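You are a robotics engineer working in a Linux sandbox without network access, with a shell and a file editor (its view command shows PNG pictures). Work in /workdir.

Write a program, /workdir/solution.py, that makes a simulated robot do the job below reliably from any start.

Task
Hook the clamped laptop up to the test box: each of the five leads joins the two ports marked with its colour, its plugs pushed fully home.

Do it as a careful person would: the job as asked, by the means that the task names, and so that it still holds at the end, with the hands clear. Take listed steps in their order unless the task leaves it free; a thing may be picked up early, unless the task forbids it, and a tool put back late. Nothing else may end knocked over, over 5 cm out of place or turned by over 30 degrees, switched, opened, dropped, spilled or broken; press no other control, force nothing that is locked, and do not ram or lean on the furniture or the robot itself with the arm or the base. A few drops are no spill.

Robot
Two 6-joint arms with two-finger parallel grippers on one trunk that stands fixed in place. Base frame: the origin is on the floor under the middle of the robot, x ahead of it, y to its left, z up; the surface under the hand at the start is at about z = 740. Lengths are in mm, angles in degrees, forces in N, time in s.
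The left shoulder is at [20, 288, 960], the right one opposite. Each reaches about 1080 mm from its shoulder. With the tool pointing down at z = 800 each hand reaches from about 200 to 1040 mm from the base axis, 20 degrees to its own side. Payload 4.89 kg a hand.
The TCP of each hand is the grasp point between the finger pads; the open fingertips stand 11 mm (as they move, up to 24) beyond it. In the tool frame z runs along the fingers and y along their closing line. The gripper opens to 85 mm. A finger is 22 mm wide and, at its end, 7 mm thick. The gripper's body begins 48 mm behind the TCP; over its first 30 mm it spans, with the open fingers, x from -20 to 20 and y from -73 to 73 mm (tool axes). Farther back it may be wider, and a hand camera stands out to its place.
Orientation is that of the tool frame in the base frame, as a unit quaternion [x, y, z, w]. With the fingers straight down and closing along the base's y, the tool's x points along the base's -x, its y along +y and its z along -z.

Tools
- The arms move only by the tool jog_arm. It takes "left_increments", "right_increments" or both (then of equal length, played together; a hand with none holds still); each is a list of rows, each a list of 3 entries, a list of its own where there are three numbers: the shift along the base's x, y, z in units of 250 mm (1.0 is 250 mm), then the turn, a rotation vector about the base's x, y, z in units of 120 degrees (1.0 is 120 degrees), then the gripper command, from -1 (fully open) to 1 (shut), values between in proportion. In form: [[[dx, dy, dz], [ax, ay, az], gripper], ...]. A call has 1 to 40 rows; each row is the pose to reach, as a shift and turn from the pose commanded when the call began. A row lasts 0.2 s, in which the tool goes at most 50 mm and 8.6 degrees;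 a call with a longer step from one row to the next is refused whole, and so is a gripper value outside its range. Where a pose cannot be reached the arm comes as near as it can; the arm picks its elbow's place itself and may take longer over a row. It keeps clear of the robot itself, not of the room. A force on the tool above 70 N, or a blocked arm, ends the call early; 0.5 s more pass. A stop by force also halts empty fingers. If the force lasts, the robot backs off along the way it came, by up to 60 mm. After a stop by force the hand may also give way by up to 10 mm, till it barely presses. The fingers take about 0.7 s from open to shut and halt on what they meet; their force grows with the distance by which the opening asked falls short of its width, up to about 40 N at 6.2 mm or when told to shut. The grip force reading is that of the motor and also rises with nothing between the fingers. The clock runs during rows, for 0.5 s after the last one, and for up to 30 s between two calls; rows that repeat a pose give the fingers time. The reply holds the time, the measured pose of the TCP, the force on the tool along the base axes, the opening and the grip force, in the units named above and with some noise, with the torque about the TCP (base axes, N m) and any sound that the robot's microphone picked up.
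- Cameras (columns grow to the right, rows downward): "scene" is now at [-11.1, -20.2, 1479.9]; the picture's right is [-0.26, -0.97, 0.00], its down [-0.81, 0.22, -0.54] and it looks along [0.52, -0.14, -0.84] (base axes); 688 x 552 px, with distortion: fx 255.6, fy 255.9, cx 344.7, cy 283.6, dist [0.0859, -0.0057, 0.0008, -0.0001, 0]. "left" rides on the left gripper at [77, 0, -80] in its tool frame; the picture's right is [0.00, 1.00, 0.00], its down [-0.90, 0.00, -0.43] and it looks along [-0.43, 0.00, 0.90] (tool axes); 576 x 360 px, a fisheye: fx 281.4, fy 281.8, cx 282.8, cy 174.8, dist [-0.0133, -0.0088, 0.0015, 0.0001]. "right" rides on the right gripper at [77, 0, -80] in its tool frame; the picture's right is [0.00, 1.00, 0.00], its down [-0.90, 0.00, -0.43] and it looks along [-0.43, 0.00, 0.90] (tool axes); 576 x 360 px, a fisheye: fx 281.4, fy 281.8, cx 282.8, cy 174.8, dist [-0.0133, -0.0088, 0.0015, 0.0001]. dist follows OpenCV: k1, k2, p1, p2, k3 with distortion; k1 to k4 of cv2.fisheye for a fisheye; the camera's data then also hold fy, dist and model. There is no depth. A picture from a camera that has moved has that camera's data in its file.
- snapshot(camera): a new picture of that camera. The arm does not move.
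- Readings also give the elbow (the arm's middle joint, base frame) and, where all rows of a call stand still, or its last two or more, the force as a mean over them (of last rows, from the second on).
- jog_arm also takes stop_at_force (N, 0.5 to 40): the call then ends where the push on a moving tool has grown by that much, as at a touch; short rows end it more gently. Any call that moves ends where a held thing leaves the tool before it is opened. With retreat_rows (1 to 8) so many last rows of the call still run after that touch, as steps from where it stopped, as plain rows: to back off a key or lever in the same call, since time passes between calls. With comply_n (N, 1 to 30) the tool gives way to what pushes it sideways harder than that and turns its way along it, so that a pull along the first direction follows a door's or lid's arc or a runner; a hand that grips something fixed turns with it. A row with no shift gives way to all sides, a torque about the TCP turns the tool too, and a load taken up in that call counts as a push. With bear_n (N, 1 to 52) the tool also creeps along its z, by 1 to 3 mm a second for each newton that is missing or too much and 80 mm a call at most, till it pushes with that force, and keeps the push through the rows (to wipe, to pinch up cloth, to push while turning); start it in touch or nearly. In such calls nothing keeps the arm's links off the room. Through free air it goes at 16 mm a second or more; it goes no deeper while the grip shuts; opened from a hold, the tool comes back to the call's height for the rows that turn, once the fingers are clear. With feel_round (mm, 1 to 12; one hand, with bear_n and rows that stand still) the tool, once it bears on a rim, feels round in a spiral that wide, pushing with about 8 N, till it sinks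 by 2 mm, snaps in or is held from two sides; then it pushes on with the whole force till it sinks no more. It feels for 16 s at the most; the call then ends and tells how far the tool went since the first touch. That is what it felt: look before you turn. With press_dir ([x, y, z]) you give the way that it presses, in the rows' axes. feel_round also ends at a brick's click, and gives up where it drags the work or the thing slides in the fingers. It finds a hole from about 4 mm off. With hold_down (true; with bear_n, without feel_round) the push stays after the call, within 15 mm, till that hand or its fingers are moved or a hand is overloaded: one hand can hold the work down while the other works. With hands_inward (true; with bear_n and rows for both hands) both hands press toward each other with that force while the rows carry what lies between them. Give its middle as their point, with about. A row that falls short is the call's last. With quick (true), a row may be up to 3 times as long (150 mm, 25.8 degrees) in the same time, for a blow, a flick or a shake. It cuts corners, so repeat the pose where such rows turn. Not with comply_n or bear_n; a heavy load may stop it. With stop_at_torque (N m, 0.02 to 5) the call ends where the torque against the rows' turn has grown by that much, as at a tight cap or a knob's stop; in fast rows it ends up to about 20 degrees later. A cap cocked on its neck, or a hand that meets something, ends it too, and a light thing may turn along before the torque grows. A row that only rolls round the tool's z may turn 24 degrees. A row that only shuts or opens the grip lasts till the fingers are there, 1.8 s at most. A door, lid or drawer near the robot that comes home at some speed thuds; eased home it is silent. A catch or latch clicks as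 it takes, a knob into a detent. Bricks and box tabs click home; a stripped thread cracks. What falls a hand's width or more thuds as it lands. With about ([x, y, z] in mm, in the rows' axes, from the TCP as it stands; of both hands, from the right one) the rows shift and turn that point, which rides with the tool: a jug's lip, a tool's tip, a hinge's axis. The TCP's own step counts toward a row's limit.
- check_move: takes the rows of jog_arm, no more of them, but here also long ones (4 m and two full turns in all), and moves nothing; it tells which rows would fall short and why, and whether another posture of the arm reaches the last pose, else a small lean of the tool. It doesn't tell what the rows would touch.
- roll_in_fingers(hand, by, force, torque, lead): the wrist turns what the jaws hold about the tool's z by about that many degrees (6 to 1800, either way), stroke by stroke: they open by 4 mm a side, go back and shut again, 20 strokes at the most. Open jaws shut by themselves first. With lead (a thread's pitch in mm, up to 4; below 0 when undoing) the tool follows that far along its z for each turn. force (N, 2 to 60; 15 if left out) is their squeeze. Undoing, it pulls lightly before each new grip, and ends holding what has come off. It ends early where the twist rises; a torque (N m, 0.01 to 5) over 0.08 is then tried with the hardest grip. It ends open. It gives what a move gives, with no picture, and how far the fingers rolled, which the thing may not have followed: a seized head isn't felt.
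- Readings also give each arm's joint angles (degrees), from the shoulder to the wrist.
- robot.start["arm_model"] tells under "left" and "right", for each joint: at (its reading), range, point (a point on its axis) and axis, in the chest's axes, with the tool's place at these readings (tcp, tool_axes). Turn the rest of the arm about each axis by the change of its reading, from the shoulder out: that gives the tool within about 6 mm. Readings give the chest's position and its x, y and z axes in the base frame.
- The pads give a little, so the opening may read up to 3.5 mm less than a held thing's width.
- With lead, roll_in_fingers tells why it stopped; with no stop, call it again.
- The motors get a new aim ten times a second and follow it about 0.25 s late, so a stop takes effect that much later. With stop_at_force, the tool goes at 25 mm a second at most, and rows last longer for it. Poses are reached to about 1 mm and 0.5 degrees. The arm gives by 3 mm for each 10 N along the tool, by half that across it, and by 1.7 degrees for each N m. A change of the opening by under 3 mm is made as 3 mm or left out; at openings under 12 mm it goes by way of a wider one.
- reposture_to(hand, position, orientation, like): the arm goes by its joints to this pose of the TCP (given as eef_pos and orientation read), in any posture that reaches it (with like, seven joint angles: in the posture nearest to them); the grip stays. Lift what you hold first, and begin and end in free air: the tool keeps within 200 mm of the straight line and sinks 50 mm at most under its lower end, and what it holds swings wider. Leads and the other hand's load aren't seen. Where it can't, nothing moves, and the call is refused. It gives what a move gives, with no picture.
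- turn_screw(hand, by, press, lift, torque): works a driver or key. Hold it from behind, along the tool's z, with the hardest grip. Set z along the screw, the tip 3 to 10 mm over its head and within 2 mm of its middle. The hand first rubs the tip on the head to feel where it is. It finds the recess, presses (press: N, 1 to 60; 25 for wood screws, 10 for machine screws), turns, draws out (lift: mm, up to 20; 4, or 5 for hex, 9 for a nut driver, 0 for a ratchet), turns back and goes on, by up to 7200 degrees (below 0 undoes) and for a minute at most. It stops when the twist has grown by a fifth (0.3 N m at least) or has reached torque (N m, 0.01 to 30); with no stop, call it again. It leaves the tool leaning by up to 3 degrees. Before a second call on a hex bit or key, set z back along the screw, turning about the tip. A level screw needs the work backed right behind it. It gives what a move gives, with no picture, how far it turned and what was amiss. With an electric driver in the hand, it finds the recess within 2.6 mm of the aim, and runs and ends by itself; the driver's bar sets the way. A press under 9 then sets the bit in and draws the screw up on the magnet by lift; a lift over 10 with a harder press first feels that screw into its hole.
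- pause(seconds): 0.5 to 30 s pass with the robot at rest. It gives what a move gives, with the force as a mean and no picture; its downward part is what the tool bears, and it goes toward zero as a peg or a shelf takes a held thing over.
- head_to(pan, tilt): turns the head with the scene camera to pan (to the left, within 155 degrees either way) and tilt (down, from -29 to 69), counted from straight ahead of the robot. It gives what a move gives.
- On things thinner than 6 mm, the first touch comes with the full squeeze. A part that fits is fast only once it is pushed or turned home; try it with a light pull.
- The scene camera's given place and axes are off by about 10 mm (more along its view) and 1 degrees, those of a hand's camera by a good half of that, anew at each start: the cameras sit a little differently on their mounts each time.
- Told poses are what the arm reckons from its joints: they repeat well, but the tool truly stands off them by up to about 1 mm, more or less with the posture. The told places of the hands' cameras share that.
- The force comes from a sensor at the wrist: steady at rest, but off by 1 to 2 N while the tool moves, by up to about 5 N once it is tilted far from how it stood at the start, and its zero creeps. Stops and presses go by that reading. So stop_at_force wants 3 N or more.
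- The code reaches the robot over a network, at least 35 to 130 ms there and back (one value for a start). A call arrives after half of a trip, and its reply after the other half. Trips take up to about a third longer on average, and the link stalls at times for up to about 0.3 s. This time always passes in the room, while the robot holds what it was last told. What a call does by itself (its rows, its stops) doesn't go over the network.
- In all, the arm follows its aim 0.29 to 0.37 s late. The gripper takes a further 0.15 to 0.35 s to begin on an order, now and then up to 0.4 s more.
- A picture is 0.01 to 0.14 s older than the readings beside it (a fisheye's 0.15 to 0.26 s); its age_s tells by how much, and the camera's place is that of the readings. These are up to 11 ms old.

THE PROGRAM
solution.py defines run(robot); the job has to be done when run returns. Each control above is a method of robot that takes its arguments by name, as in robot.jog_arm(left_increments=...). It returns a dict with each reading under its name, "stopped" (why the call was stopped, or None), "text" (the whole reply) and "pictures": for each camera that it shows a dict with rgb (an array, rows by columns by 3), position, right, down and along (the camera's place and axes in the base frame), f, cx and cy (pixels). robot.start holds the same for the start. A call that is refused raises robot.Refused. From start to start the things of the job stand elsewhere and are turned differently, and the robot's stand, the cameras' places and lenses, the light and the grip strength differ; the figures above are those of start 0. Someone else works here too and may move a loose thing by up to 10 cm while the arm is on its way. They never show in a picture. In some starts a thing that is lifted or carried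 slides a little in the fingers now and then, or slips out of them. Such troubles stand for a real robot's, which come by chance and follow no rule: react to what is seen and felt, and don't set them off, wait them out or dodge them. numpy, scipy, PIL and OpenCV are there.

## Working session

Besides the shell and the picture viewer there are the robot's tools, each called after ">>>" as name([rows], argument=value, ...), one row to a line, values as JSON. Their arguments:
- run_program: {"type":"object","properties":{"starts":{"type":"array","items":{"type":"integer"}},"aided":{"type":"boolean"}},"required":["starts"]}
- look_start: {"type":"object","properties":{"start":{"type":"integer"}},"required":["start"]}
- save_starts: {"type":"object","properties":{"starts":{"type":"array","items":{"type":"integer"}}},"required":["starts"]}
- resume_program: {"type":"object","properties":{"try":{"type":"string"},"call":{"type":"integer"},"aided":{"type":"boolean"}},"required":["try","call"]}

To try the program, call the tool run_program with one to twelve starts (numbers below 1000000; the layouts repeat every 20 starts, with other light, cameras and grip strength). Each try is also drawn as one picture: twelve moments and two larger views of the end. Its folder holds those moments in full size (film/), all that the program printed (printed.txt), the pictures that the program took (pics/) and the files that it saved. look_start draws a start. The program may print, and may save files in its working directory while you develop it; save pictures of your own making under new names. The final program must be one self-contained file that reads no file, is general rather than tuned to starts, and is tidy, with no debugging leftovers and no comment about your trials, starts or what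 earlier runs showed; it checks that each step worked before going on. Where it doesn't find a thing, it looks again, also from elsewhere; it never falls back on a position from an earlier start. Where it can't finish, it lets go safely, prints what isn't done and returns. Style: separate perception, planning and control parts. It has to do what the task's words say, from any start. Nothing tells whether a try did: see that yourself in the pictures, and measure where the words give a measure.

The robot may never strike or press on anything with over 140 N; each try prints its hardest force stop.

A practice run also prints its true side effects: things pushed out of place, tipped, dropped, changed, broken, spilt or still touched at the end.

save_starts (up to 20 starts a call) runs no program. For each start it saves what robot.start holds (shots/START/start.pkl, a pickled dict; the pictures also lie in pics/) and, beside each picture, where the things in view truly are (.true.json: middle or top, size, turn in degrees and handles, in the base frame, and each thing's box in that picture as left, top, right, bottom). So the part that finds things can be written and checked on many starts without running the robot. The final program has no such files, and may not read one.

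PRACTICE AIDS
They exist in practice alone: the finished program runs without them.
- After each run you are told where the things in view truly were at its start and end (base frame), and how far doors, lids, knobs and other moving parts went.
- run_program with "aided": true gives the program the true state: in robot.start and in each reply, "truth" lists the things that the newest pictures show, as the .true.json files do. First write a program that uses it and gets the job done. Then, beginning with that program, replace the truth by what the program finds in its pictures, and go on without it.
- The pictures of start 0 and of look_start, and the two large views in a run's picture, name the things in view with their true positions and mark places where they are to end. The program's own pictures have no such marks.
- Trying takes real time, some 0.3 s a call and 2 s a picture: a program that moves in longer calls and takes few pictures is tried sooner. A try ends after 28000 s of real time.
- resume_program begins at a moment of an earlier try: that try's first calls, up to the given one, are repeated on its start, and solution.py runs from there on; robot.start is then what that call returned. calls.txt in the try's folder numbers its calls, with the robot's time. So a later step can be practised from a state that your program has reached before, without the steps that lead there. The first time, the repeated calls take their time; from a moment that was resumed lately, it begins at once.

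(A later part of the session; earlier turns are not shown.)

```bash
cd /workdir; cat dev/p1_view.py
```

```text
# =============================================================================
# Perception
# =============================================================================

class View:
    """A picture with its camera. mount corrects the told place of the camera."""

    def __init__(self, picture, mount=np.zeros(6), tool=None, opening=None):
        self.picture, self.tool, self.opening = picture, tool, opening
        u, _, vt = np.linalg.svd(np.array([picture[k] for k in ("right", "down", "along")]).T)
        self.pose = Pose(picture["position"], u @ vt).nudged(mount)
        self.focal = np.array([picture["f"], picture.get("fy", picture["f"])])
        self.centre = np.array([picture["cx"], picture["cy"]])
        self.size = np.array(picture["rgb"].shape[1::-1])
        self._cache = {}

    def project(self, points):
        q = self.pose.local(points)
        k = self.picture.get("dist", np.zeros(5))
        if self.picture.get("model") == "fisheye":
            radius = np.hypot(q[..., 0], q[..., 1]) + 1e-9
            angle = np.arctan2(radius, q[..., 2])
            bent = angle * np.polyval([k[3], k[2], k[1], k[0], 1.0], angle ** 2)
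            flat = q[..., :2] * (bent / radius)[..., None]
        else:
            x, y = (q[..., i] / np.maximum(q[..., 2], 1.0) for i in (0, 1))
            r2 = x * x + y * y
            gain = np.polyval([k[4], k[1], k[0], 1.0], np.minimum(r2, 4.0))
            flat = np.stack([x * gain + 2 * k[2] * x * y + k[3] * (r2 + 2 * x * x),
                             y * gain + 2 * k[3] * x * y + k[2] * (r2 + 2 * y * y)], -1)
        return flat * self.focal + self.centre

    def sample(self, image, points):
        """Values of a picture-sized image at a grid of points in the room."""
        return read_pixels(image, self.project(points))

    def _cached(self, key, make):
        if key not in self._cache:
            self._cache[key] = make()
        return self._cache[key]

    @property
    def rgb(self):
        """The picture scaled so that its typical grey is (1, 1, 1)."""
        def balance():
            rgb = self.picture["rgb"].astype(np.float32)
            pixels = rgb[::3, ::3].reshape(-1, 3)
            high, low = pixels.max(1), pixels.min(1)
            grey = (high > 0.45 * np.percentile(high, 85)) & (low > 0.6 * high)
            return rgb / np.maximum(np.median(pixels[grey] if grey.any() else pixels, 0), 1.0)
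        return self._cached("rgb", balance)

    @property
    def grey(self):
        return self._cached("grey", lambda: self.rgb.mean(2))

    @property
    def clear(self):
        """1 where the picture shows the room, 0 on the hand and outside the lens's circle."""
        def outline():
            rows, cols = np.indices(self.size[::-1])
            mask = np.ones(rows.shape, np.uint8)
            if self.tool is not None:
                mask[np.hypot(cols - self.centre[0], rows - self.centre[1]) > 278] = 0
                for ranges in hand_boxes(self.opening)[:12]:
                    steps = [np.linspace(low, high, 3) for low, high in ranges]
                    pixels = self.project(self.tool.apply(box_corners(*steps)))
                    cv2.fillConvexPoly(mask, cv2.convexHull(np.round(pixels).astype(np.int32)), 0)
            return mask.astype(np.float32)
        return self._cached("clear", outline)

    def tint(self, lead):
        """How much of the lead's colour each pixel holds; it mixes linearly across an edge."""
        def measure():
            r, g, b = np.moveaxis(self.rgb, 2, 0)
            return {"yellow": lambda: np.minimum(r, g) - b - 0.6 * np.abs(r - 1.25 * g),
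                    "red": lambda: r - np.maximum(g, b) - 1.5 * np.abs(g - b),
                    "green": lambda: g - np.maximum(r, b),
                    "blue": lambda: b - np.maximum(r, g),
                    "black": lambda: -np.maximum(np.maximum(r, g), b)}[lead.name]()
        return self._cached(("tint", lead.name), measure)

    def likeness(self, lead):
        """From 0 to 1: how surely each pixel shows the lead, whatever the shade."""
        def measure():
            bright = self.rgb.max(2)
            if lead.name != "black":
                return np.clip((self.tint(lead) / (bright + 0.25) - 0.07) / 0.13, 0, 1)
            disc = cv2.getStructuringElement(cv2.MORPH_ELLIPSE, (45, 45))
            greyest = cv2.GaussianBlur(np.minimum(self.rgb.min(2), 1.3), (0, 0), 1.0)
            ground = cv2.morphologyEx(greyest, cv2.MORPH_CLOSE, disc)
            return np.clip((0.72 - bright / (ground + 0.02)) / 0.22, 0, 1)
        return self._cached(("likeness", lead.name), measure)


def read_pixels(image, pixels):
    pixels = np.clip(pixels, -10, 5000).astype(np.float32)
    return cv2.remap(image, pixels[..., 0], pixels[..., 1], cv2.INTER_LINEAR)


def plane_grid(pose, xs, ys):
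    """Points of a frame's xy plane: rows run along xs, columns along ys."""
    x, y = np.meshgrid(xs, ys, indexing="ij")
    return pose.apply(np.stack([x, y, np.zeros_like(x)], -1))


def paint(rectangles, step):
    """Draws rectangles over the first one. Returns the image and its row and column values."""
    y0, y1, a0, a1, _ = rectangles[0]
    rows, cols = np.arange(a0, a1, step / 3), np.arange(y0, y1, step / 3)
    image = np.zeros((len(rows), len(cols)), np.float32)
    for y0, y1, a0, a1, grey in rectangles:
        image[np.ix_((rows >= a0) & (rows < a1), (cols >= y0) & (cols < y1))] = grey
    return cv2.GaussianBlur(image, (0, 0), 2.5)[::3, ::3], rows[::3], cols[::3]


def best_match(image, template):
    _, score, _, (col, row) = cv2.minMaxLoc(cv2.matchTemplate(image, template, cv2.TM_CCOEFF_NORMED))
    return score, row, col


# ---- The devices and their ports --------------------------------------------

def find_device(view, device):
    """Rough frame of a device from its top in a scene picture, or None."""
    step = 3.0
    template, rows, cols = paint(device.top_look, step)
    xs, ys = np.arange(300, 1150, step), np.arange(-750, 750, step)
    best_score, best = 0.5, None
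    for yaw in range(-24, 25, 3):
        plane = Pose([0, 0, NOMINAL_TABLE_Z + device.height], turn("z", yaw))
        score, row, col = best_match(view.sample(view.grey, plane_grid(plane, xs, ys)), template)
        if score > best_score:
            front = [xs[row] - rows[0], ys[col] - cols[0], PORT_HEIGHT - device.height]
            best_score, best = score, plane @ Pose(front)
    return best


def front_plane(frame):
    """The frame whose x runs up a device's front from the table, y along it."""
    return frame @ Pose([0, 0, -PORT_HEIGHT], turn("y", -90))


def align_front(view, device, guess, reach):
    """Frame under which a device's front fits this one hand picture, or None."""
    step, bar = 0.8, device.bar_height
    labels = []
    for y in port_offsets(device)[:, 1]:
        half = device.pitch / 2 - 2.5
        labels += [(y - half, y + half, bar - 1.3, bar + 1.3, 0.3),
                   (y - 13, y + 13, bar - 8.5, bar - 3, 0.6)]
    template, rows, cols = paint(device.front_look + tuple(labels), step)
    heights = np.arange(rows[0] - reach, rows[-1] + reach, step)
    ys = np.arange(cols[0] - reach, cols[-1] + reach, step)
    darkest = view.rgb.min(2)

    def attempt(frame):
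        image = view.sample(darkest, plane_grid(front_plane(frame), heights, ys))
        score, row, col = best_match(image, template)
        return score, frame @ Pose([0, ys[col] - cols[0], heights[row] - rows[0]])

    score, frame = attempt(guess)
    for size in (4.0, 2.0, 1.0, 0.5):
        for _ in range(4):
            steps = [sign * size * np.eye(6)[axis] * scale
                     for axis, scale in ((0, 2.5), (5, 1.0), (3, 0.3)) for sign in (-1, 1)]
            new_score, new_frame = max((attempt(frame.nudged(s)) for s in steps), key=lambda t: t[0])
            if new_score <= score:
                break
            score, frame = new_score, new_frame
    return frame if score > 0.6 else None


def bar_mismatch(view, device, frame):
    """For each port and lead, how unlike the lead's colour the port's mark is."""
    wanted = np.log(np.array([lead.rgb for lead in LEADS]) + 0.25)
    costs = []
    for y in port_offsets(device)[:, 1]:
        grid = plane_grid(front_plane(frame), device.bar_height + np.arange(-1.5, 1.6, 0.5),
                          y + np.arange(-12, 13.0))
        strips = view.sample(view.rgb, grid).mean(1)
        shade = np.log(strips[np.argmin(strips.min(1))] + 0.05)
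        hue_error = (shade - shade.mean()) - 0.6 * (wanted - wanted.mean(1, keepdims=True))
        costs.append((hue_error ** 2).sum(1))
    return np.array(costs)


def hole_cover(u, v, size, is_round, blur):
    """Share of a blurred hole at the places u, v from its middle."""
    if is_round:
        radius = np.hypot(u, v) + 1e-6
        sigma = np.hypot(blur[0] * u, blur[1] * v) / radius + 1e-6
        return 0.5 + 0.5 * erf((size[0] / 2 - radius) / sigma / np.sqrt(2))
    across, upward = (erf((s / 2 - a) / b / np.sqrt(2)) + erf((s / 2 + a) / b / np.sqrt(2))
                      for a, s, b in zip((u, v), size, blur))
    return across * upward / 4


def measure_hole(view, port, lead):
    """Pixel of the middle of a port's framed hole near the given frame, or None."""
    size = np.array(lead.hole)
    u, v = np.meshgrid(np.arange(-size[0] / 2 - 3.5, size[0] / 2 + 3.6, 0.4),
                       np.arange(-size[1] / 2 - 2.4, size[1] / 2 + 2.5, 0.4))
    patch = np.stack([np.zeros_like(u), u, v], -1)
    if view.sample(view.clear, port.apply(patch * 1.3)).min() < 1:
        return None
    pixels = view.project(port.apply([[0, 0, 0], [0, 1, 0], [0, 0, 1]]))
    blur = np.linalg.norm(np.linalg.inv((pixels[1:] - pixels[0]).T), axis=1)
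    basis = np.stack([np.ones_like(u), u, v, hole_cover(u, v, size, lead.is_round, blur),
                      hole_cover(u, v, size + 1.4, lead.is_round, blur)], -1).reshape(-1, 5)
    inverse = np.linalg.pinv(basis)

    def misfit(shift):
        values = view.sample(view.grey, port.apply(patch + [0, *shift])).ravel()
        weights = inverse @ values
        left = basis @ weights - values
        trend = basis[:, :3] @ np.linalg.lstsq(basis[:, :3], values, rcond=None)[0] - values
        return left @ left / (trend @ trend + 1e-9) + (weights[3] > 0)

    shift = np.array(min(product(np.arange(-3, 3.1, 1.0), np.arange(-2.4, 2.5, 0.8)), key=misfit))
    for step in (0.5, 0.3, 0.2):
        for axis in np.eye(2) * step:
            before, here, after = misfit(shift - axis), misfit(shift), misfit(shift + axis)
            bend = max(before + after - 2 * here, 1e-9)
            shift = shift + axis * np.clip((before - after) / (2 * bend), -1.5, 1.5)
    return view.project(port.apply([0, *shift])) if misfit(shift) < 0.35 else None


class Survey:
    """What one hand has measured of the ports, together with its camera's mount."""

    def __init__(self, frames):
        self.frames = dict(frames)
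        self.guesses = dict(frames)
        self.mount = np.zeros(6)
        self.mismatch = {device: np.zeros((5, 5)) for device in DEVICES}
        self.sightings = []
        self.error = np.inf

    def order(self, device):
        """The leads that belong in the device's ports, from left to right."""
        return [LEADS[i] for i in linear_sum_assignment(self.mismatch[device])[1]]

    def port(self, device, lead):
        return self.frames[device] @ Pose(port_offsets(device)[self.order(device).index(lead)])

    @property
    def table_z(self):
        return np.mean([frame.p[2] for frame in self.frames.values()]) - PORT_HEIGHT

    def seen(self, device):
        return sum(sighting[0] is device for sighting in self.sightings)

    def add(self, view, device):
        """Takes in a picture of a device's front. Returns whether it showed the ports."""
        frame = align_front(view, device, self.frames[device], 14 if self.seen(device) else 40)
        if frame is None:
            return False
        self.mismatch[device] += bar_mismatch(view, device, frame)
        offsets = port_offsets(device)
        pixels = [measure_hole(view, frame @ Pose(offset), lead)
                  for offset, lead in zip(offsets, self.order(device))]
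        found = [i for i, pixel in enumerate(pixels) if pixel is not None]
        if len(found) < 3:
            return False
        self.sightings.append((device, view.picture, offsets[found], np.array([pixels[i] for i in found])))
        self._adjust()
        return True

    def _adjust(self):
        """Fits the mount and both devices to all sightings."""
        def unpack(x):
            return {device: self.guesses[device].nudged([*x[i:i + 3], 0, 0, x[i + 3]])
                    for device, i in zip(DEVICES, (6, 10))}

        def pixel_errors(x):
            frames = unpack(x)
            return np.concatenate([(View(picture, x[:6]).project(frames[device].apply(offsets)) - pixels).ravel()
                                   for device, picture, offsets, pixels in self.sightings])

        spread = np.array([5, 5, 5, 0.8, 0.8, 0.8] + [40, 40, 4, 8] * 2)
        x = least_squares(lambda x: np.r_[pixel_errors(x), 0.3 * x / spread], np.zeros(14)).x
        x = least_squares(lambda x: np.r_[pixel_errors(x), 0.3 * x / spread], x, loss="cauchy", f_scale=0.5).x
        self.mount, self.frames = x[:6], unpack(x)
        self.error = np.median(np.abs(pixel_errors(x)))


def find_table_edge(view, frame):
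    """Distance from the ports' plane to the table's near edge, from a scene picture."""
    distances = np.arange(150, 600, 2.0)
    plane = frame @ Pose([0, 0, -PORT_HEIGHT])
    profile = np.median(view.sample(view.grey, plane_grid(plane, -distances, np.arange(-200, 200, 4.0))), 1)
    dark = np.flatnonzero(profile < 0.62 * np.median(profile[:40]))
    return distances[dark[0]] if len(dark) else distances[-1]
```

```bash
cd /workdir; cat dev/p2_plugs.py; cat dev/lib.py; cat dev/base0.py
```

```text
# ---- Plugs -------------------------------------------------------------------

def ring(x, diameter, count=20):
    angles = np.linspace(0, 2 * np.pi, count, endpoint=False)
    return np.c_[np.full(count, x), np.cos(angles) * diameter / 2, np.sin(angles) * diameter / 2]


def plug_parts(lead):
    """Corner points of the convex parts of a plug: body, strain relief, start of the cable."""
    if lead.is_round:
        body = np.vstack([ring(0, lead.width - 1.2), ring(-0.6, lead.width),
                          ring(0.6 - lead.length, lead.width), ring(-lead.length, lead.width - 1.2)])
    else:
        half = np.array([lead.length, lead.width, lead.height]) / 2
        signs = box_corners((-1, 1), (-1, 1), (-1, 1))
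        body = np.vstack([signs * (half - 0.7 * (1 - axis)) for axis in np.eye(3)]) - [half[0], 0, 0]
    end = -lead.length - RELIEF_LENGTH
    return (body, np.vstack([ring(-lead.length, lead.relief[0], 12), ring(end, lead.relief[1], 12)]),
            np.vstack([ring(end + 1, lead.cable + 1, 8), ring(end - 12, lead.cable + 3, 8)]))


def plug_outline(view, lead, pose):
    """Points of the plug on its outline in a picture, with the outline's outward normals."""
    parts = plug_parts(lead)
    pixels = [view.project(pose.apply(part)).astype(np.float32) for part in parts]
    orders = [cv2.convexHull(p, returnPoints=False).ravel() for p in pixels]
    points, normals = [], []
    for i in (0, 1):
        ends, corners = pixels[i][orders[i]], parts[i][orders[i]]
        ends, corners = np.vstack([ends, ends[:1]]), np.vstack([corners, corners[:1]])
        sides = np.diff(ends, axis=0)
        run = np.r_[0, np.cumsum(np.linalg.norm(sides, axis=1))]
        for at in np.arange(0.7, run[-1], 1.5):
            k = np.searchsorted(run, at) - 1
            share = (at - run[k]) / (run[k + 1] - run[k])
            pixel = ends[k] + share * sides[k]
            if all(cv2.pointPolygonTest(pixels[j][orders[j]], (float(pixel[0]), float(pixel[1])), True) < -1.5
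                   for j in range(3) if j != i):
                normal = np.array([sides[k, 1], -sides[k, 0]]) / (run[k + 1] - run[k])
                points.append(corners[k] + share * (corners[k + 1] - corners[k]))
                normals.append(normal * np.sign(normal @ (pixel - ends.mean(0))))
    return np.reshape(points, (-1, 3)), np.reshape(normals, (-1, 2))


def find_edges(view, lead, pixels, normals, reach):
    """How far along each normal the plug's colour ends, and how sure that is (0 to 1)."""
    step = 0.5
    along = np.arange(-reach - 3, reach + 3.1, step)
    lines = pixels[:, None] + along[None, :, None] * normals[:, None]
    tint, like = (read_pixels(image, lines) for image in (view.tint(lead), view.likeness(lead)))
    fall = -gaussian_filter1d(tint, 1.2, axis=1, order=1, mode="nearest") / step
    inner, outer = np.roll(like, 4, 1), np.roll(like, -5, 1)
    if lead.name == "black":
        sure = np.clip(fall / 0.07, 0, 1) * np.clip(1.6 + 2.0 * np.roll(tint, 4, 1), 0, 1)
        sure *= read_pixels(view.clear, lines + 1.5 * normals[:, None]) > 0.5
    else:
        sure = np.clip(fall / 0.04, 0, 1) * np.clip(inner * (1.25 - outer), 0, 1)
    peak = (fall >= np.roll(fall, 1, 1)) & (fall > np.roll(fall, -1, 1)) & (np.abs(along) <= reach)
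    merit = peak * sure * np.sqrt(np.maximum(fall, 0)) / (1 + (along / reach) ** 2)
    rows, best = np.arange(len(pixels)), np.clip(merit.argmax(1), 1, len(along) - 2)
    before, here, after = (fall[rows, best + k] for k in (-1, 0, 1))
    offsets = along[best] + step * (after - before) / np.maximum(2 * (2 * here - before - after), 1e-9)
    inside = np.all((pixels > 4) & (pixels < view.size - 5), axis=1)
    return np.clip(offsets, -reach, reach), sure[rows, best] * (merit[rows, best] > 0) * inside


@dataclass
class Fit:
    """A plug's pose, and the share of its outline that the pictures bear out."""
    pose: Pose
    support: float


def fit_plug(views, lead, start, spread, reach=6.0, prior=None):
    """Fits the plug's outline to pictures. spread: how far it may lie from the prior, per axis."""
    pose, prior, support = start, prior or start, 0.0
    spread = np.array(spread, float)
    for span in (reach, reach, 0.7 * reach, 0.5 * reach, 2.5, 2.0, 1.5, 1.5):
        rows, offsets, weights = [], [], []
        for view in views:
            points, normals = plug_outline(view, lead, pose)
            if len(points) < 8:
                return Fit(pose, 0.0)
            pixels = view.project(pose.apply(points))
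            offset, sure = find_edges(view, lead, pixels, normals, max(span, 1.5))
            rows.append(np.stack([((view.project(pose.nudged(0.1 * axis).apply(points)) - pixels) * normals).sum(1)
                                  for axis in np.eye(6)], 1) / 0.1)
            offsets.append(offset)
            weights.append(sure)
        slopes, offsets, sure = np.vstack(rows), np.concatenate(offsets), np.concatenate(weights)
        scale, step = max(0.4 * span, 0.5), np.zeros(6)
        for _ in range(4):
            weight = sure / (1 + ((offsets - slopes @ step) / scale) ** 2) / (3.0 * scale) ** 2
            step = np.linalg.solve(slopes.T @ (slopes * weight[:, None]) + np.diag(spread ** -2),
                                   slopes.T @ (weight * offsets) + pose.offset_to(prior) / spread ** 2)
        pose = pose.nudged(step)
        support = np.mean((sure > 0.3) & (np.abs(offsets - slopes @ step) < 0.9))
    return Fit(pose, support)


def lying_pose(lead, x, y, heading, table_z, roll=0.0):
    """Frame of a plug that lies on the table with the middle of its body at x, y."""
    sine, cosine = abs(np.sin(np.radians(roll))), abs(np.cos(np.radians(roll)))
    height = lead.height if lead.is_round else lead.height * cosine + lead.width * sine
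    return Pose([x, y, table_z + height / 2], turn("zx", heading, roll)) @ Pose([lead.length / 2, 0, 0])


def body_middle(lead, pose):
    return pose.apply([-lead.length / 2, 0, 0])


def plug_kernels(lead, heading, step):
    """Averaging kernels over a lying plug: body, cable's start, left and right flank, tip."""
    axis = np.arange(-round(36 / step), round(36 / step) + 1) * step
    x, y = np.meshgrid(axis, axis, indexing="ij")
    ahead, side = direction(heading), direction(heading + 90)
    a, s = x * ahead[0] + y * ahead[1], x * side[0] + y * side[1]
    half, wide = lead.length / 2, lead.width / 2

    def strip(a0, a1, s0, s1):
        weight = (np.clip(np.minimum(a - a0, a1 - a) / step + 0.5, 0, 1)
                  * np.clip(np.minimum(s - s0, s1 - s) / step + 0.5, 0, 1))
        return (weight / weight.sum()).astype(np.float32)

    return (strip(1 - half, half - 1, 0.5 - wide, wide - 0.5), strip(-half - 17, -half - 3, -1.8, 1.8),
            strip(-half - 15, half, wide + 2.5, wide + 6.5), strip(-half - 15, half, -wide - 6.5, -wide - 2.5),
            strip(half + 3.5, half + 17, -4, 4))


def spot_plugs(view, lead, plane, xs, ys, allowed=None):
    """Likely lying plugs in a patch of the table, best first, as (score, x, y, heading)."""
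    grid = plane_grid(plane.shifted(0.65 * lead.height * UP), xs, ys)
    step = xs[1] - xs[0]
    clear = view.sample(view.clear, grid)
    like = view.sample(view.likeness(lead), grid) * clear
    others = np.max([view.sample(view.likeness(other), grid) for other in LEADS
                     if other is not lead and other.name != "black"], 0)
    filled = np.maximum(like, 0.7 * others * cv2.dilate(like, np.ones((int(9 / step) | 1,) * 2)))
    solid = cv2.blur(filled, (int(8 / step) | 1,) * 2) > 0.6
    if allowed is not None:
        solid &= allowed(grid)
    found = []
    pad = round(36 / step)
    like, filled = np.pad(like, pad), np.pad(filled, pad)
    hidden = np.pad(1 - clear, pad, constant_values=1)
    rows, cols = np.nonzero(solid)
    if not len(rows):
        return found
    windows = [np.lib.stride_tricks.sliding_window_view(image, (2 * pad + 1,) * 2)[rows, cols].reshape(len(rows), -1)
               for image in (filled, np.maximum(like, 0.5 * hidden))]
    headings = np.arange(0, 360, 6)
    kernels = np.array([plug_kernels(lead, h, step) for h in headings]).reshape(len(headings), 5, -1)
    body, cable = (windows[0] @ kernels[:, k].T for k in (0, 1))
    left, right, tip = (windows[1] @ kernels[:, k].T for k in (2, 3, 4))
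    scores = body - 0.4 * (1 - cable) - 0.6 * np.minimum(left, right) - 0.2 * np.maximum(left, right) - 0.8 * tip
    best, angle = scores.max(1), headings[scores.argmax(1)]
    for k in np.argsort(-best):
        x, y = grid[rows[k], cols[k], :2]
        if best[k] < 0.45 or len(found) == 5:
            break
        heading = wrap(angle[k] + plane.heading)
        apart = [np.abs(turn("z", -h)[:2, :2] @ [x - fx, y - fy]) for _, fx, fy, h in found]
        if all(gap[0] > lead.length * 0.8 or gap[1] > lead.width * 0.8 for gap in apart):
            found.append((best[k], x, y, heading))
    return found


import glob, os, pickle, sys
_d=os.path.dirname(os.path.abspath(__file__))
exec(compile(''.join(open(f).read() for f in sorted(glob.glob(_d+'/p[0-9]*.py'))),'all','exec'))
np.set_printoptions(precision=2,suppress=True,linewidth=180)
def tool_of(r,side): return Pose(r[side+'_eef_pos'],Rotation.from_quat(r[side+'_orientation']).as_matrix())
import numpy as np, pickle, cv2
from scipy.spatial.transform import Rotation as Rot

DOWN = np.diag([-1.0, 1.0, -1.0])
def rz(d): return Rot.from_euler('z', d, degrees=True).as_matrix()
def ry(d): return Rot.from_euler('y', d, degrees=True).as_matrix()
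def rx(d): return Rot.from_euler('x', d, degrees=True).as_matrix()
def tool(yaw=0, lean=0): return rz(yaw) @ ry(-lean) @ DOWN
CAM = np.array([77., 0, -80])
class Arm:
    def __init__(s, robot, side):
        s.r, s.side = robot, side
        s.last = robot.start; s.sync(); s.g = 1 - 2*min(85,s.last[side+'_opening'])/85
    def meas(s):
        return np.array(s.last[s.side+'_eef_pos']), Rot.from_quat(s.last[s.side+'_orientation']).as_matrix()
    def sync(s): s.p, s.R = s.meas()
    def go(s, p=None, R=None, g=None, step=35, turn=7, hold=0, **kw):
        p = s.p if p is None else np.array(p, float); R = s.R if R is None else R
        if g is not None: s.g = g
        d = p - s.p; w = Rot.from_matrix(R @ s.R.T).as_rotvec(degrees=True)
        n = int(max(1, np.ceil(np.linalg.norm(d)/step), np.ceil(np.linalg.norm(w)/turn)))
        ts = [i/n for i in range(1, n+1)] + [1]*hold
        rows = [[list(d*t/250), list(w*t/120), float(s.g)] for t in ts]
        s.last = s.r.jog_arm(**{s.side+'_increments': rows}, **kw)
        s.p, s.R = p, R
        if s.last['stopped']:
            print('stopped', s.last['stopped']); s.sync()
        return s.last
LOG = []
def shot(robot, cam, tag):
    r = robot.snapshot(camera=cam)
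    LOG.append((tag, cam, r))
    pickle.dump(LOG, open('log.pkl', 'wb'))
    return r
def look_pose(T, yaw, lean, dist, roll=0, below=0):
    R = rz(yaw) @ ry(-lean) @ rx(roll) @ DOWN
    a = np.radians(25.5 - below)
    d = R @ np.array([-np.sin(a), 0, np.cos(a)])
    return np.array(T) - dist*d - R @ CAM, R
def shot2(robot, A, tag):
    r = robot.snapshot(camera=A.side)
    LOG.append((tag, A.side, r['pictures'][A.side], {k: v for k, v in A.last.items() if k not in ('pictures','text')}))
    pickle.dump(LOG, open('log.pkl', 'wb'))
    return r
def gcmd(o): return 1 - 2*o/85
def F(A):
    r = A.last; k = A.side+'_mean force'
    return np.array(r[k] if k in r else r[A.side+'_force'])
def say(A, tag):
    r = A.last; s = A.side
    known = ('time_s','left','right','chest','head')
    extra = [l for l in r['text'].split('\n') if not l.startswith(known)]
    print(tag, 'cmd', A.p.round(1), 'pos', r[s+'_eef_pos'], 'rot', Rot.from_matrix(A.meas()[1] @ A.R.T).as_rotvec(degrees=True).round(1), 'F', F(A).round(1), 'M', r[s+'_moment'], 'op', r[s+'_opening'], r[s+'_gripper_force'], extra)
def heading(d): return np.array([np.cos(np.radians(d)), np.sin(np.radians(d)), 0])
def grasp(A, c, yaw, front, w, lean=20):
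    p = np.array([c[0], c[1], 0]) + heading(yaw)*(front-22.5)
    A.go(p+[0,0,860], tool(yaw,lean), g=gcmd(w+16))
    A.go(p+[0,0,790], hold=3); shot2(A.r, A, 'above')
    A.go(p+[0,0,772], hold=2); say(A,'low')
    A.go(p+[0,0,760], step=2, stop_at_force=4); say(A,'touch')
    A.go(A.meas()[0]+[0,0,1.5], tool(yaw,lean), hold=3); say(A,'up'); shot2(A.r, A, 'around')
    A.go(g=1, hold=4); say(A,'shut'); shot2(A.r, A, 'shut')
    A.go(A.p+[0,0,60], step=15, hold=3); say(A,'lift'); shot2(A.r, A, 'lift')
```

View /workdir/tmp/top0.png

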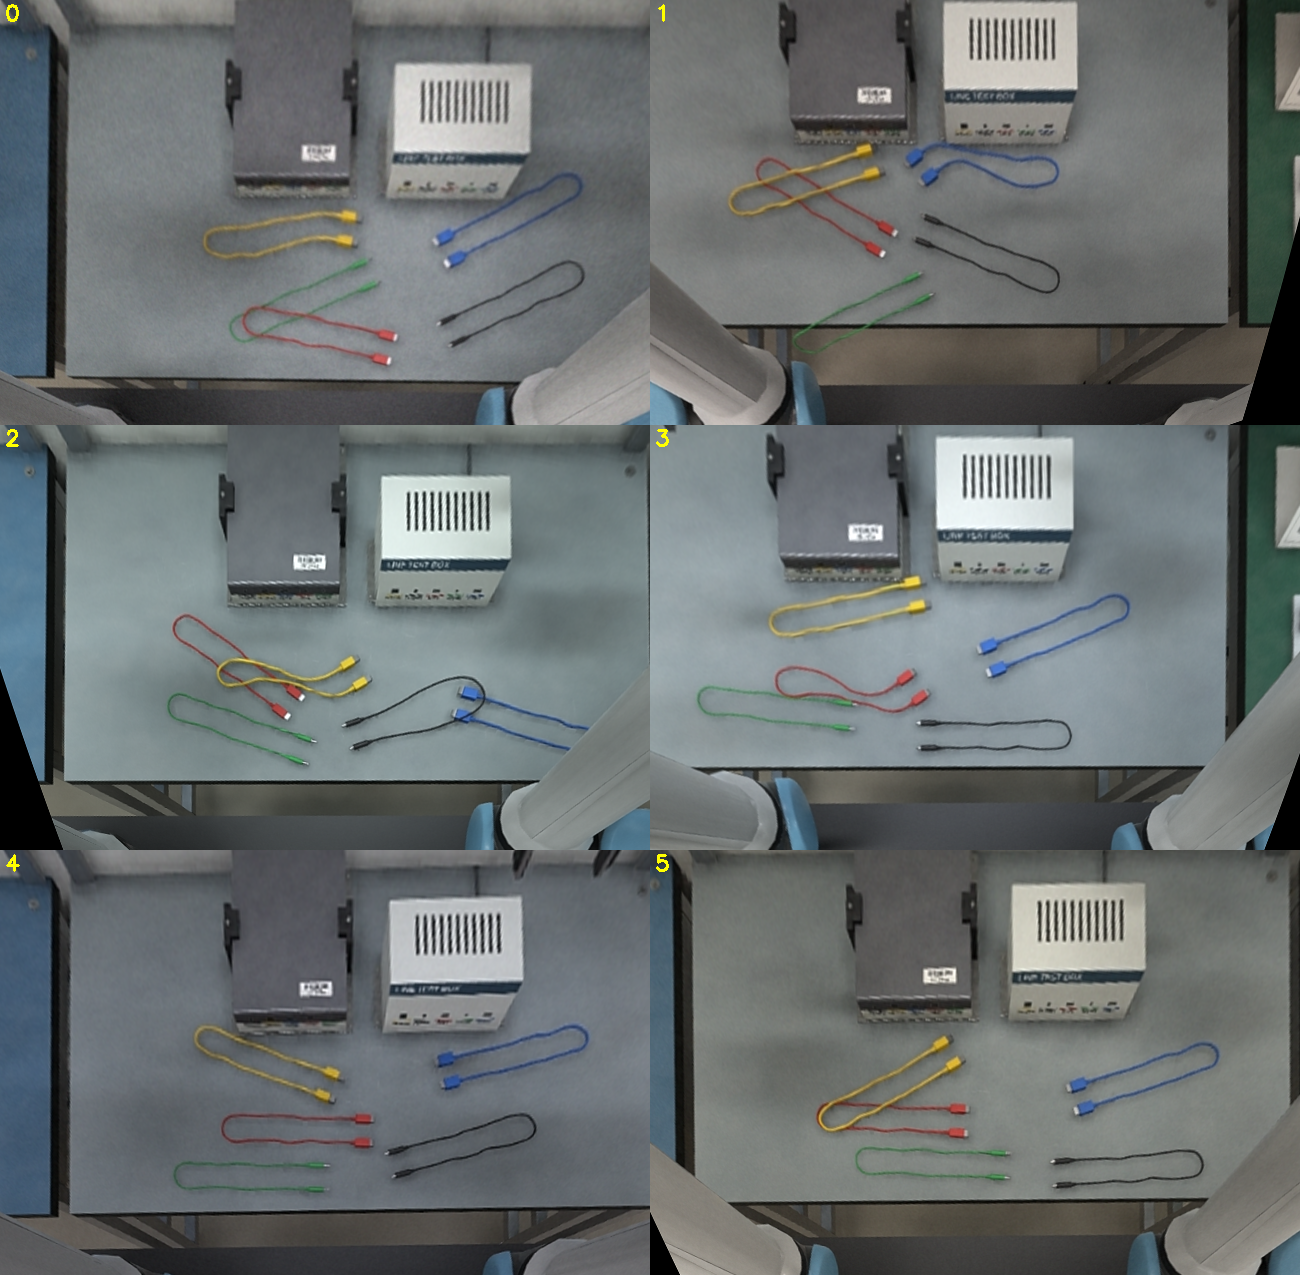

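View /workdir/tmp/top6.png

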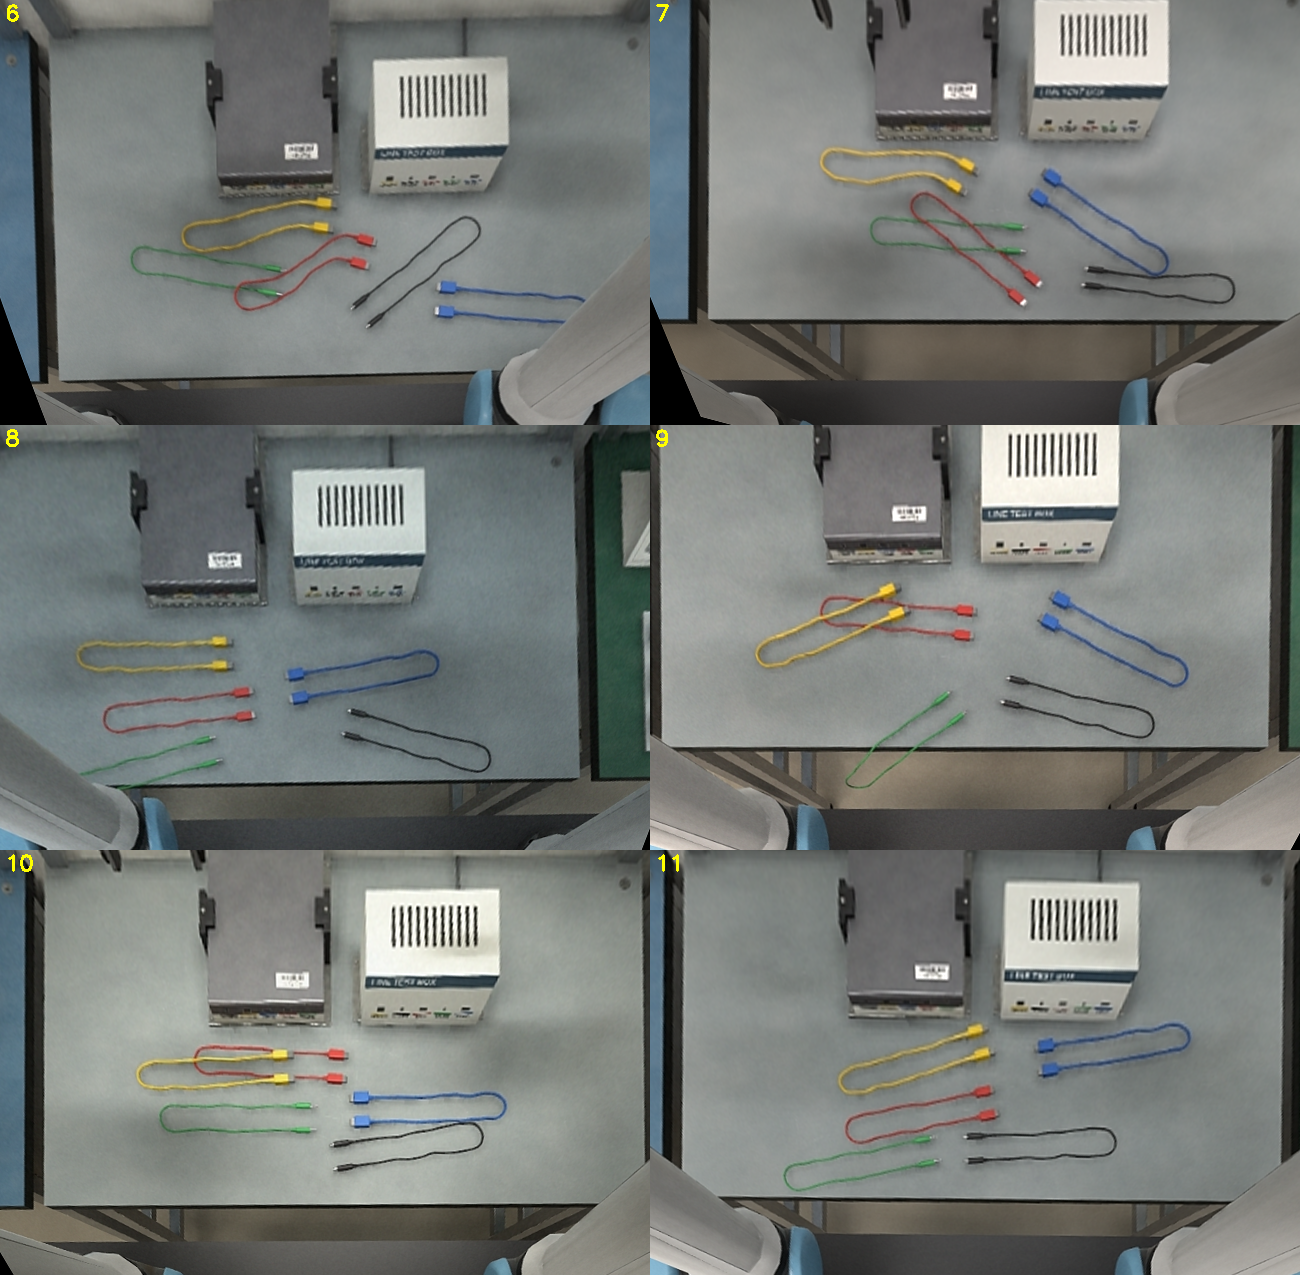

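View /workdir/tmp/top12.png

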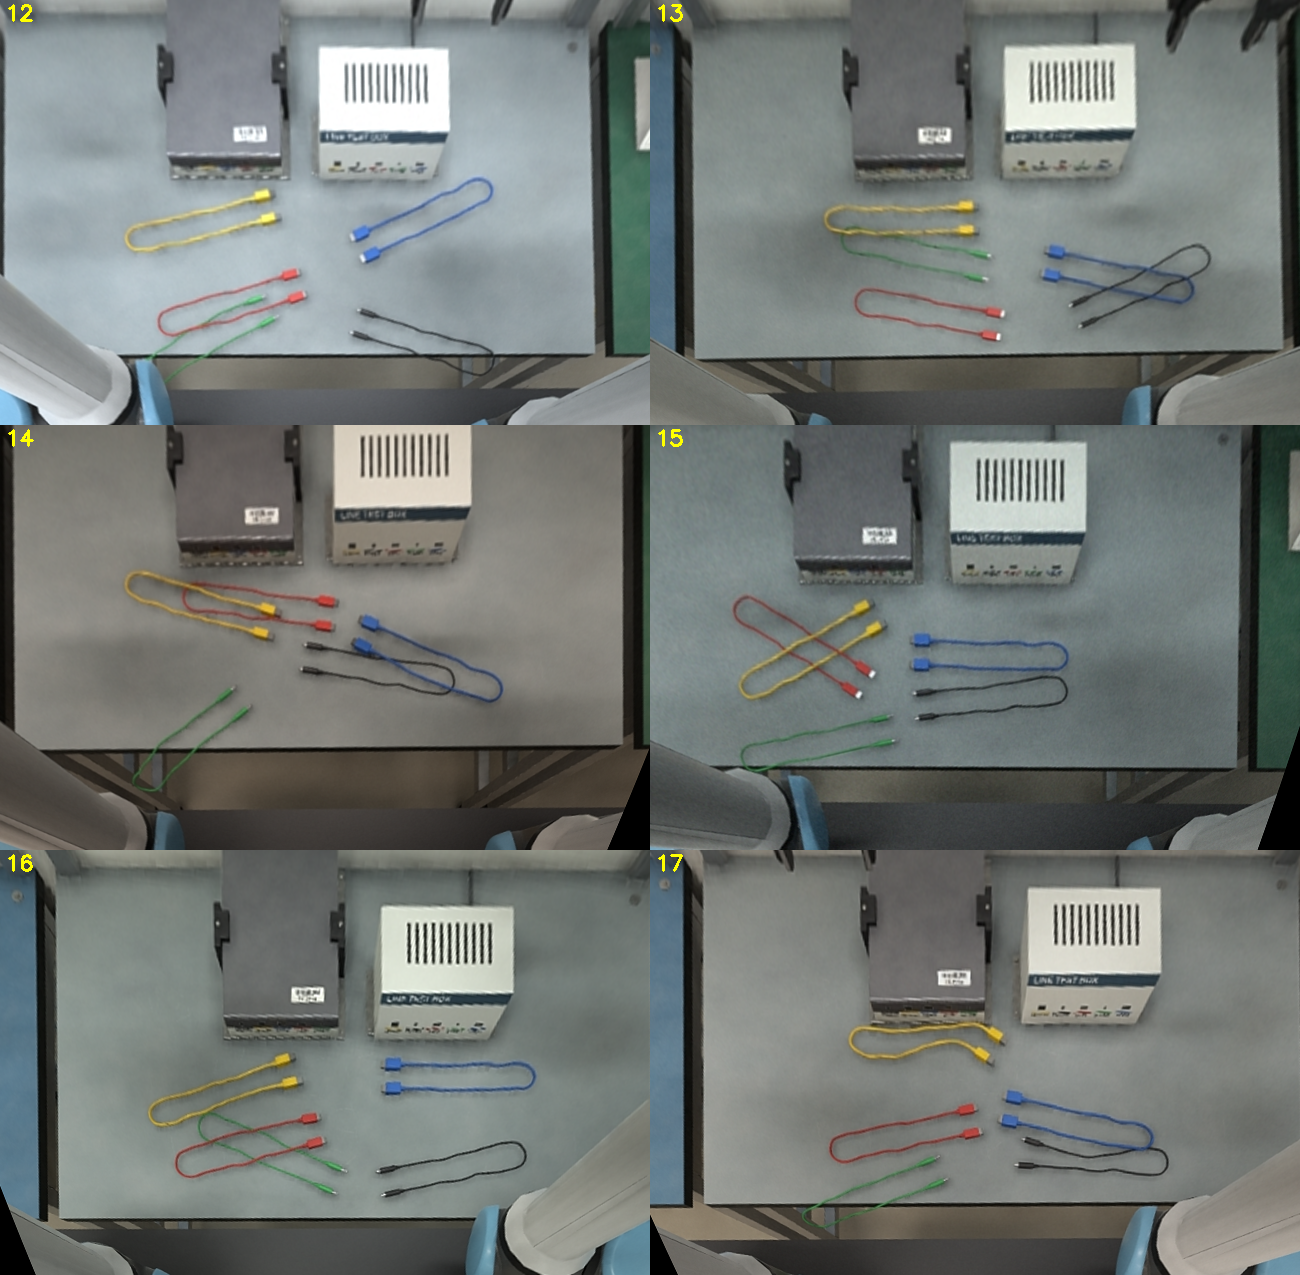

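```bash
cd /workdir; cat solution.py | tail -60; cat tmp/lv.py; cat tmp/t1.py; cat tmp/t2.py; ls shots/0 shots/0/pics; cat shots/0/pics/*scene*.true.json | head -150
```

```text
    LOG.append((tag, cam, r))
    pickle.dump(LOG, open('log.pkl', 'wb'))
    return r
def look_pose(T, yaw, lean, dist, roll=0, below=0):
    R = rz(yaw) @ ry(-lean) @ rx(roll) @ DOWN
    a = np.radians(25.5 - below)
    d = R @ np.array([-np.sin(a), 0, np.cos(a)])
    return np.array(T) - dist*d - R @ CAM, R
def shot2(robot, A, tag):
    r = robot.snapshot(camera=A.side)
    LOG.append((tag, A.side, r['pictures'][A.side], {k: v for k, v in A.last.items() if k not in ('pictures','text')}))
    pickle.dump(LOG, open('log.pkl', 'wb'))
    return r
def gcmd(o): return 1 - 2*o/85
def F(A):
    r = A.last; k = A.side+'_mean force'
    return np.array(r[k] if k in r else r[A.side+'_force'])
def say(A, tag):
    r = A.last; s = A.side
    known = ('time_s','left','right','chest','head')
    extra = [l for l in r['text'].split('\n') if not l.startswith(known)]
    print(tag, 'cmd', A.p.round(1), 'pos', r[s+'_eef_pos'], 'rot', Rot.from_matrix(A.meas()[1] @ A.R.T).as_rotvec(degrees=True).round(1), 'F', F(A).round(1), 'M', r[s+'_moment'], 'op', r[s+'_opening'], r[s+'_gripper_force'], extra)
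def heading(d): return np.array([np.cos(np.radians(d)), np.sin(np.radians(d)), 0])
def grasp(A, c, yaw, front, w, lean=20):
    p = np.array([c[0], c[1], 0]) + heading(yaw)*(front-22.5)
    A.go(p+[0,0,860], tool(yaw,lean), g=gcmd(w+16))
    A.go(p+[0,0,790], hold=3); shot2(A.r, A, 'above')
    A.go(p+[0,0,772], hold=2); say(A,'low')
    A.go(p+[0,0,760], step=2, stop_at_force=4); say(A,'touch')
    A.go(A.meas()[0]+[0,0,1.5], tool(yaw,lean), hold=3); say(A,'up'); shot2(A.r, A, 'around')
    A.go(g=1, hold=4); say(A,'shut'); shot2(A.r, A, 'shut')
    A.go(A.p+[0,0,60], step=15, hold=3); say(A,'lift'); shot2(A.r, A, 'lift')
def run(robot):
    L, R = Arm(robot,'left'), Arm(robot,'right')
    R.go([480,-500,1000], tool(0,0))
    r = robot.check_move(left_increments=[[[-1.3,-1.5,-1.2],[0,0,0],-1],[[-2,-2,-1.2],[0,0,0],-1]]); print(r)
    r = robot.check_move(left_increments=[[[-.3,0,-.2],[0,0,0],-1]]); print(r)
    r = robot.check_move(left_increments=[[[-.3,0,-.2],[0,0,1.],-1],[[-.3,0,-.2],[0,0,1.45],-1]]); print(r)
    L.go([430,60,900], tool(-90,0), hold=3)
    p,Q = look_pose([430,60,950], 90, 62, 330)
    R.go(p+[0,-50,60],Q); R.go(p,Q,hold=3)
    for o in (85,36,16):
        L.go(g=gcmd(o), hold=6); print(L.meas()); shot2(robot, R, f'front{o}')
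    L.go(R=tool(0,0), hold=3); shot2(robot, R, 'side')
    L.go([480,500,1000], tool(0,0), g=-1)
    for c,yaw in (((469,-27),-99),((383,-76),-66),((286,-110),-105),((437,-244),118),((318,-230),116)):
        for dyaw,lean,dist in ((0,-25,130),(0,20,150),(90,30,170)):
            yy = (yaw+dyaw+100)%360-100
            if yy>200: yy-=180
            if yy<-100: yy+=180
            p,Q = look_pose([*c,745], yy, lean, dist)
            p[2]=max(p[2],790)
            R.go(R.p*[1,1,0]+[0,0,900]); 
            if abs(Rot.from_matrix(Q@R.R.T).as_rotvec(degrees=True)[2])>100: R.go(R=tool(30,0))
            R.go(p*[1,1,0]+[0,0,900],Q); R.go(p,Q,hold=3); shot2(robot,R,f'plug')
    R.go(R.p*[1,1,0]+[0,0,1000]); R.go(R=tool(30,0))
    R.go([470,-60,1000], tool(0,0), hold=3); shot2(robot,R,'over')
    R.go([600,-60,1000], tool(0,0), hold=3); shot2(robot,R,'over')
    R.go([480,-500,1000], tool(0,0))
    robot.head_to(pan=0,tilt=58); shot(robot,'scene','scene')
import sys, pickle, cv2, numpy as np
# lv.py run cols scale idx...
L=pickle.load(open(sys.argv[1]+'/log.pkl','rb')); cols=int(sys.argv[2]); sc=float(sys.argv[3])
idx=[int(a) for a in sys.argv[4:]] or range(len(L))
ims=[]
for i in idx:
    e=L[i]; p=e[2] if 'rgb' in e[2] else e[2]['pictures'][e[1]]
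    im=p['rgb'][...,::-1]
    if e[1]!='scene': im=im[::-1,::-1]
    else: im=im[100:460,56:632]
    im=cv2.resize(np.clip(im*1.3,0,255).astype('u1'),None,fx=sc,fy=sc,interpolation=cv2.INTER_CUBIC)
    cv2.putText(im,f'{i} {e[0]} {e[1]}',(5,18),0,.55,(0,255,255),1); ims.append(im)
while len(ims)%cols: ims.append(ims[0]*0)
cv2.imwrite('tmp/a.png',np.vstack([np.hstack(ims[i:i+cols]) for i in range(0,len(ims),cols)]))
import sys,time; sys.path.insert(0,'dev')
from lib import *
for s in range(20):
    d=pickle.load(open(f'shots/{s}/start.pkl','rb')); v=View(d['pictures']['scene'])
    t=time.time(); f=[find_device(v,D) for D in DEVICES]
    mid=Pose((f[0].p+f[1].p)/2,f[0].R)
    print(s,[(x.p.round(),round(x.heading)) if x else None for x in f],(f[0].p-f[1].p).round(),find_table_edge(v,mid),round(time.time()-t,2))
    if s==0: F=dict(zip(DEVICES,f))
L=pickle.load(open('runs/004_start0/log.pkl','rb'))
for side in ('left','right'):
    S=Survey(F)
    for t,s,p,r in L:
        if s!=side or t not in ('box','laptop'): continue
        t0=time.time(); ok=S.add(View(p,S.mount,tool_of(r,s),r[s+'_opening']),BOX if t=='box' else LAPTOP)
        print(t,ok,len(S.sightings[-1][2]),S.mount,[f.p for f in S.frames.values()],round(S.error,2),round(time.time()-t0,1))
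    for D in DEVICES: print([l.name for l in S.order(D)]); print(S.mismatch[D])
import sys,time; sys.path.insert(0,'dev')
from lib import *
from dataclasses import replace
cal=pickle.load(open('tmp/cal0.pkl','rb'))
L=pickle.load(open('runs/008_start0/log.pkl','rb'))
def mk(e): return View(e[2],cal[e[1]][0],tool_of(e[3],e[1]),e[3][e[1]+'_opening'])
def draw(view,lead,pose,sc=6,half=50):
    pts,n=plug_outline(view,lead,pose); px=view.project(pose.apply(pts)); off,sure=find_edges(view,lead,px,n,2.5)
    c=view.project(body_middle(lead,pose)).round().astype(int)
    im=np.pad(np.clip(view.rgb[...,::-1]*130,0,255).astype('u1'),((half,half),(half,half),(0,0)))[c[1]:c[1]+2*half,c[0]:c[0]+2*half]
    im=cv2.resize(im,None,fx=sc,fy=sc,interpolation=cv2.INTER_CUBIC)
    for p,o,s,nn in zip(px,off,sure,n):
        q=((p-c+half+.5)*sc).astype(int); cv2.circle(im,tuple(q),1,(255,255,255),-1)
        if s>.3: q=((p+o*nn-c+half+.5)*sc).astype(int); cv2.circle(im,tuple(q),1,(255,0,255),-1)
    return im[::-1,::-1]
if __name__=='__main__':
  spec=[(0,(469,-27),-99),(3,(383,-76),-66),(2,(286,-110),-105),(1,(437,-244),118),(4,(318,-230),116)]
  ims=[]
  for k,(li,c,h) in enumerate(spec):
    lead=LEADS[li]; views=[mk(e) for e in L[4+3*k:7+3*k]]
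    t=time.time(); sp=spot_plugs(views[0],lead,Pose([*c,740]),np.arange(-90,90,1.5),np.arange(-90,90,1.5)); print(lead.name,np.array(sp),time.time()-t)
    s=min(sp,key=lambda s:np.hypot(s[1]-c[0],s[2]-c[1]))
    t=time.time(); f=fit_plug(views,lead,lying_pose(lead,*s[1:],740),[5,5,3,10,5,10])
    print(' ',time.time()-t,f.support,f.pose.apply([(lead.tip_length-lead.length-12)/2,0,0]),Rotation.from_matrix(f.pose.R).as_euler('ZYX',degrees=True))
    for v in views:
        g=fit_plug([v],lead,f.pose,[5,5,3,10,5,10]); print('   single',g.support,f.pose.offset_to(g.pose))
    ims.append(np.vstack([draw(v,lead,f.pose,4,44) for v in views]))
  cv2.imwrite('tmp/a.png',np.hstack(ims))
shots/0:
pics
start.pkl

shots/0/pics:
000_left.json
000_left.png
000_left.true.json
000_right.json
000_right.png
000_right.true.json
000_scene.json
000_scene.png
000_scene.true.json
{"time_s": 0.0, "things": [{"name": "black power lead", "centre": [367.0, -383.0, 743.0], "corners": [[285.0, -272.0, 745.0], [402.0, -495.0, 742.0], [436.0, -474.0, 742.0], [329.0, -250.0, 745.0]], "top_z": 746.0, "box": [392, 266, 453, 317]}, {"name": "black power plug", "centre": [318.0, -230.0, 745.0], "size": [11.0, 11.0, 50.0], "yaw": 26.0, "tilt": 90, "foot_top_z": [740.0, 751.0], "box": [381, 306, 392, 316]}, {"name": "black power plug", "centre": [275.0, -251.0, 745.0], "size": [11.0, 11.0, 50.0], "yaw": 26.0, "tilt": 90, "foot_top_z": [740.0, 751.0], "box": [392, 316, 404, 327]}, {"name": "yellow network lead", "centre": [482.0, 127.0, 743.0], "corners": [[449.0, 243.0, 742.0], [472.0, -4.0, 746.0], [520.0, -11.0, 746.0], [481.0, 250.0, 742.0]], "top_z": 747.0, "box": [227, 273, 306, 310]}, {"name": "yellow network plug", "centre": [516.0, -35.0, 746.0], "size": [15.0, 13.0, 51.0], "yaw": 171.0, "tilt": 90,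 "foot_top_z": [740.0, 753.0], "box": [306, 271, 322, 276]}, {"name": "yellow network plug", "centre": [469.0, -27.0, 746.0], "size": [15.0, 13.0, 51.0], "yaw": 171.0, "tilt": 90, "foot_top_z": [740.0, 753.0], "box": [306, 282, 322, 288]}, {"name": "blue video lead", "centre": [533.0, -372.0, 743.0], "corners": [[448.0, -264.0, 745.0], [578.0, -487.0, 742.0], [606.0, -468.0, 742.0], [490.0, -241.0, 745.0]], "top_z": 746.0, "box": [374, 231, 429, 275]}, {"name": "blue video plug", "centre": [480.0, -222.0, 745.0], "size": [20.0, 11.0, 49.0], "yaw": 28.0, "tilt": 90, "foot_top_z": [740.0, 751.0], "box": [362, 266, 375, 276]}, {"name": "blue video plug", "centre": [437.0, -244.0, 745.0], "size": [20.0, 11.0, 49.0], "yaw": 28.0, "tilt": 90, "foot_top_z": [740.0, 751.0], "box": [373, 274, 385, 284]}, {"name": "red data lead", "centre": [295.0, 50.0, 744.0], "corners": [[245.0, -77.0, 744.0], [292.0, -88.0, 744.0], [333.0, 161.0, 745.0], [296.0, 168.0, 746.0]], "top_z": 746.0, "box": [255, 328, 345, 352]}, {"name": "red data plug", "centre": [286.0, -110.0, 744.0], "size": [16.0, 9.0, 49.0], "yaw": 165.0, "tilt": 90, "foot_top_z": [740.0, 749.0], "box": [345, 326, 361, 332]}, {"name": "red data plug", "centre": [239.0, -99.0, 744.0], "size": [16.0, 9.0, 49.0], "yaw": 166.0, "tilt": 90, "foot_top_z": [740.0, 749.0], "box": [345, 341, 362, 348]}, {"name": "green sound lead", "centre": [340.0, 81.0, 742.0], "corners": [[274.0, 182.0, 742.0], [373.0, -54.0, 745.0], [417.0, -35.0, 745.0], [309.0, 198.0, 742.0]], "top_z": 745.0, "box": [246, 297, 328, 359]}, {"name": "green sound plug", "centre": [427.0, -56.0, 745.0], "size": [10.0, 10.0, 52.0], "yaw": -156.0, "tilt": 90, "foot_top_z": [740.0, 750.0], "box": [319, 290, 332, 298]}, {"name": "green sound plug", "centre": [383.0, -76.0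, 745.0], "size": [10.0, 10.0, 52.0], "yaw": -156.0, "tilt": 90, "foot_top_z": [740.0, 750.0], "box": [327, 300, 341, 309]}]}
```

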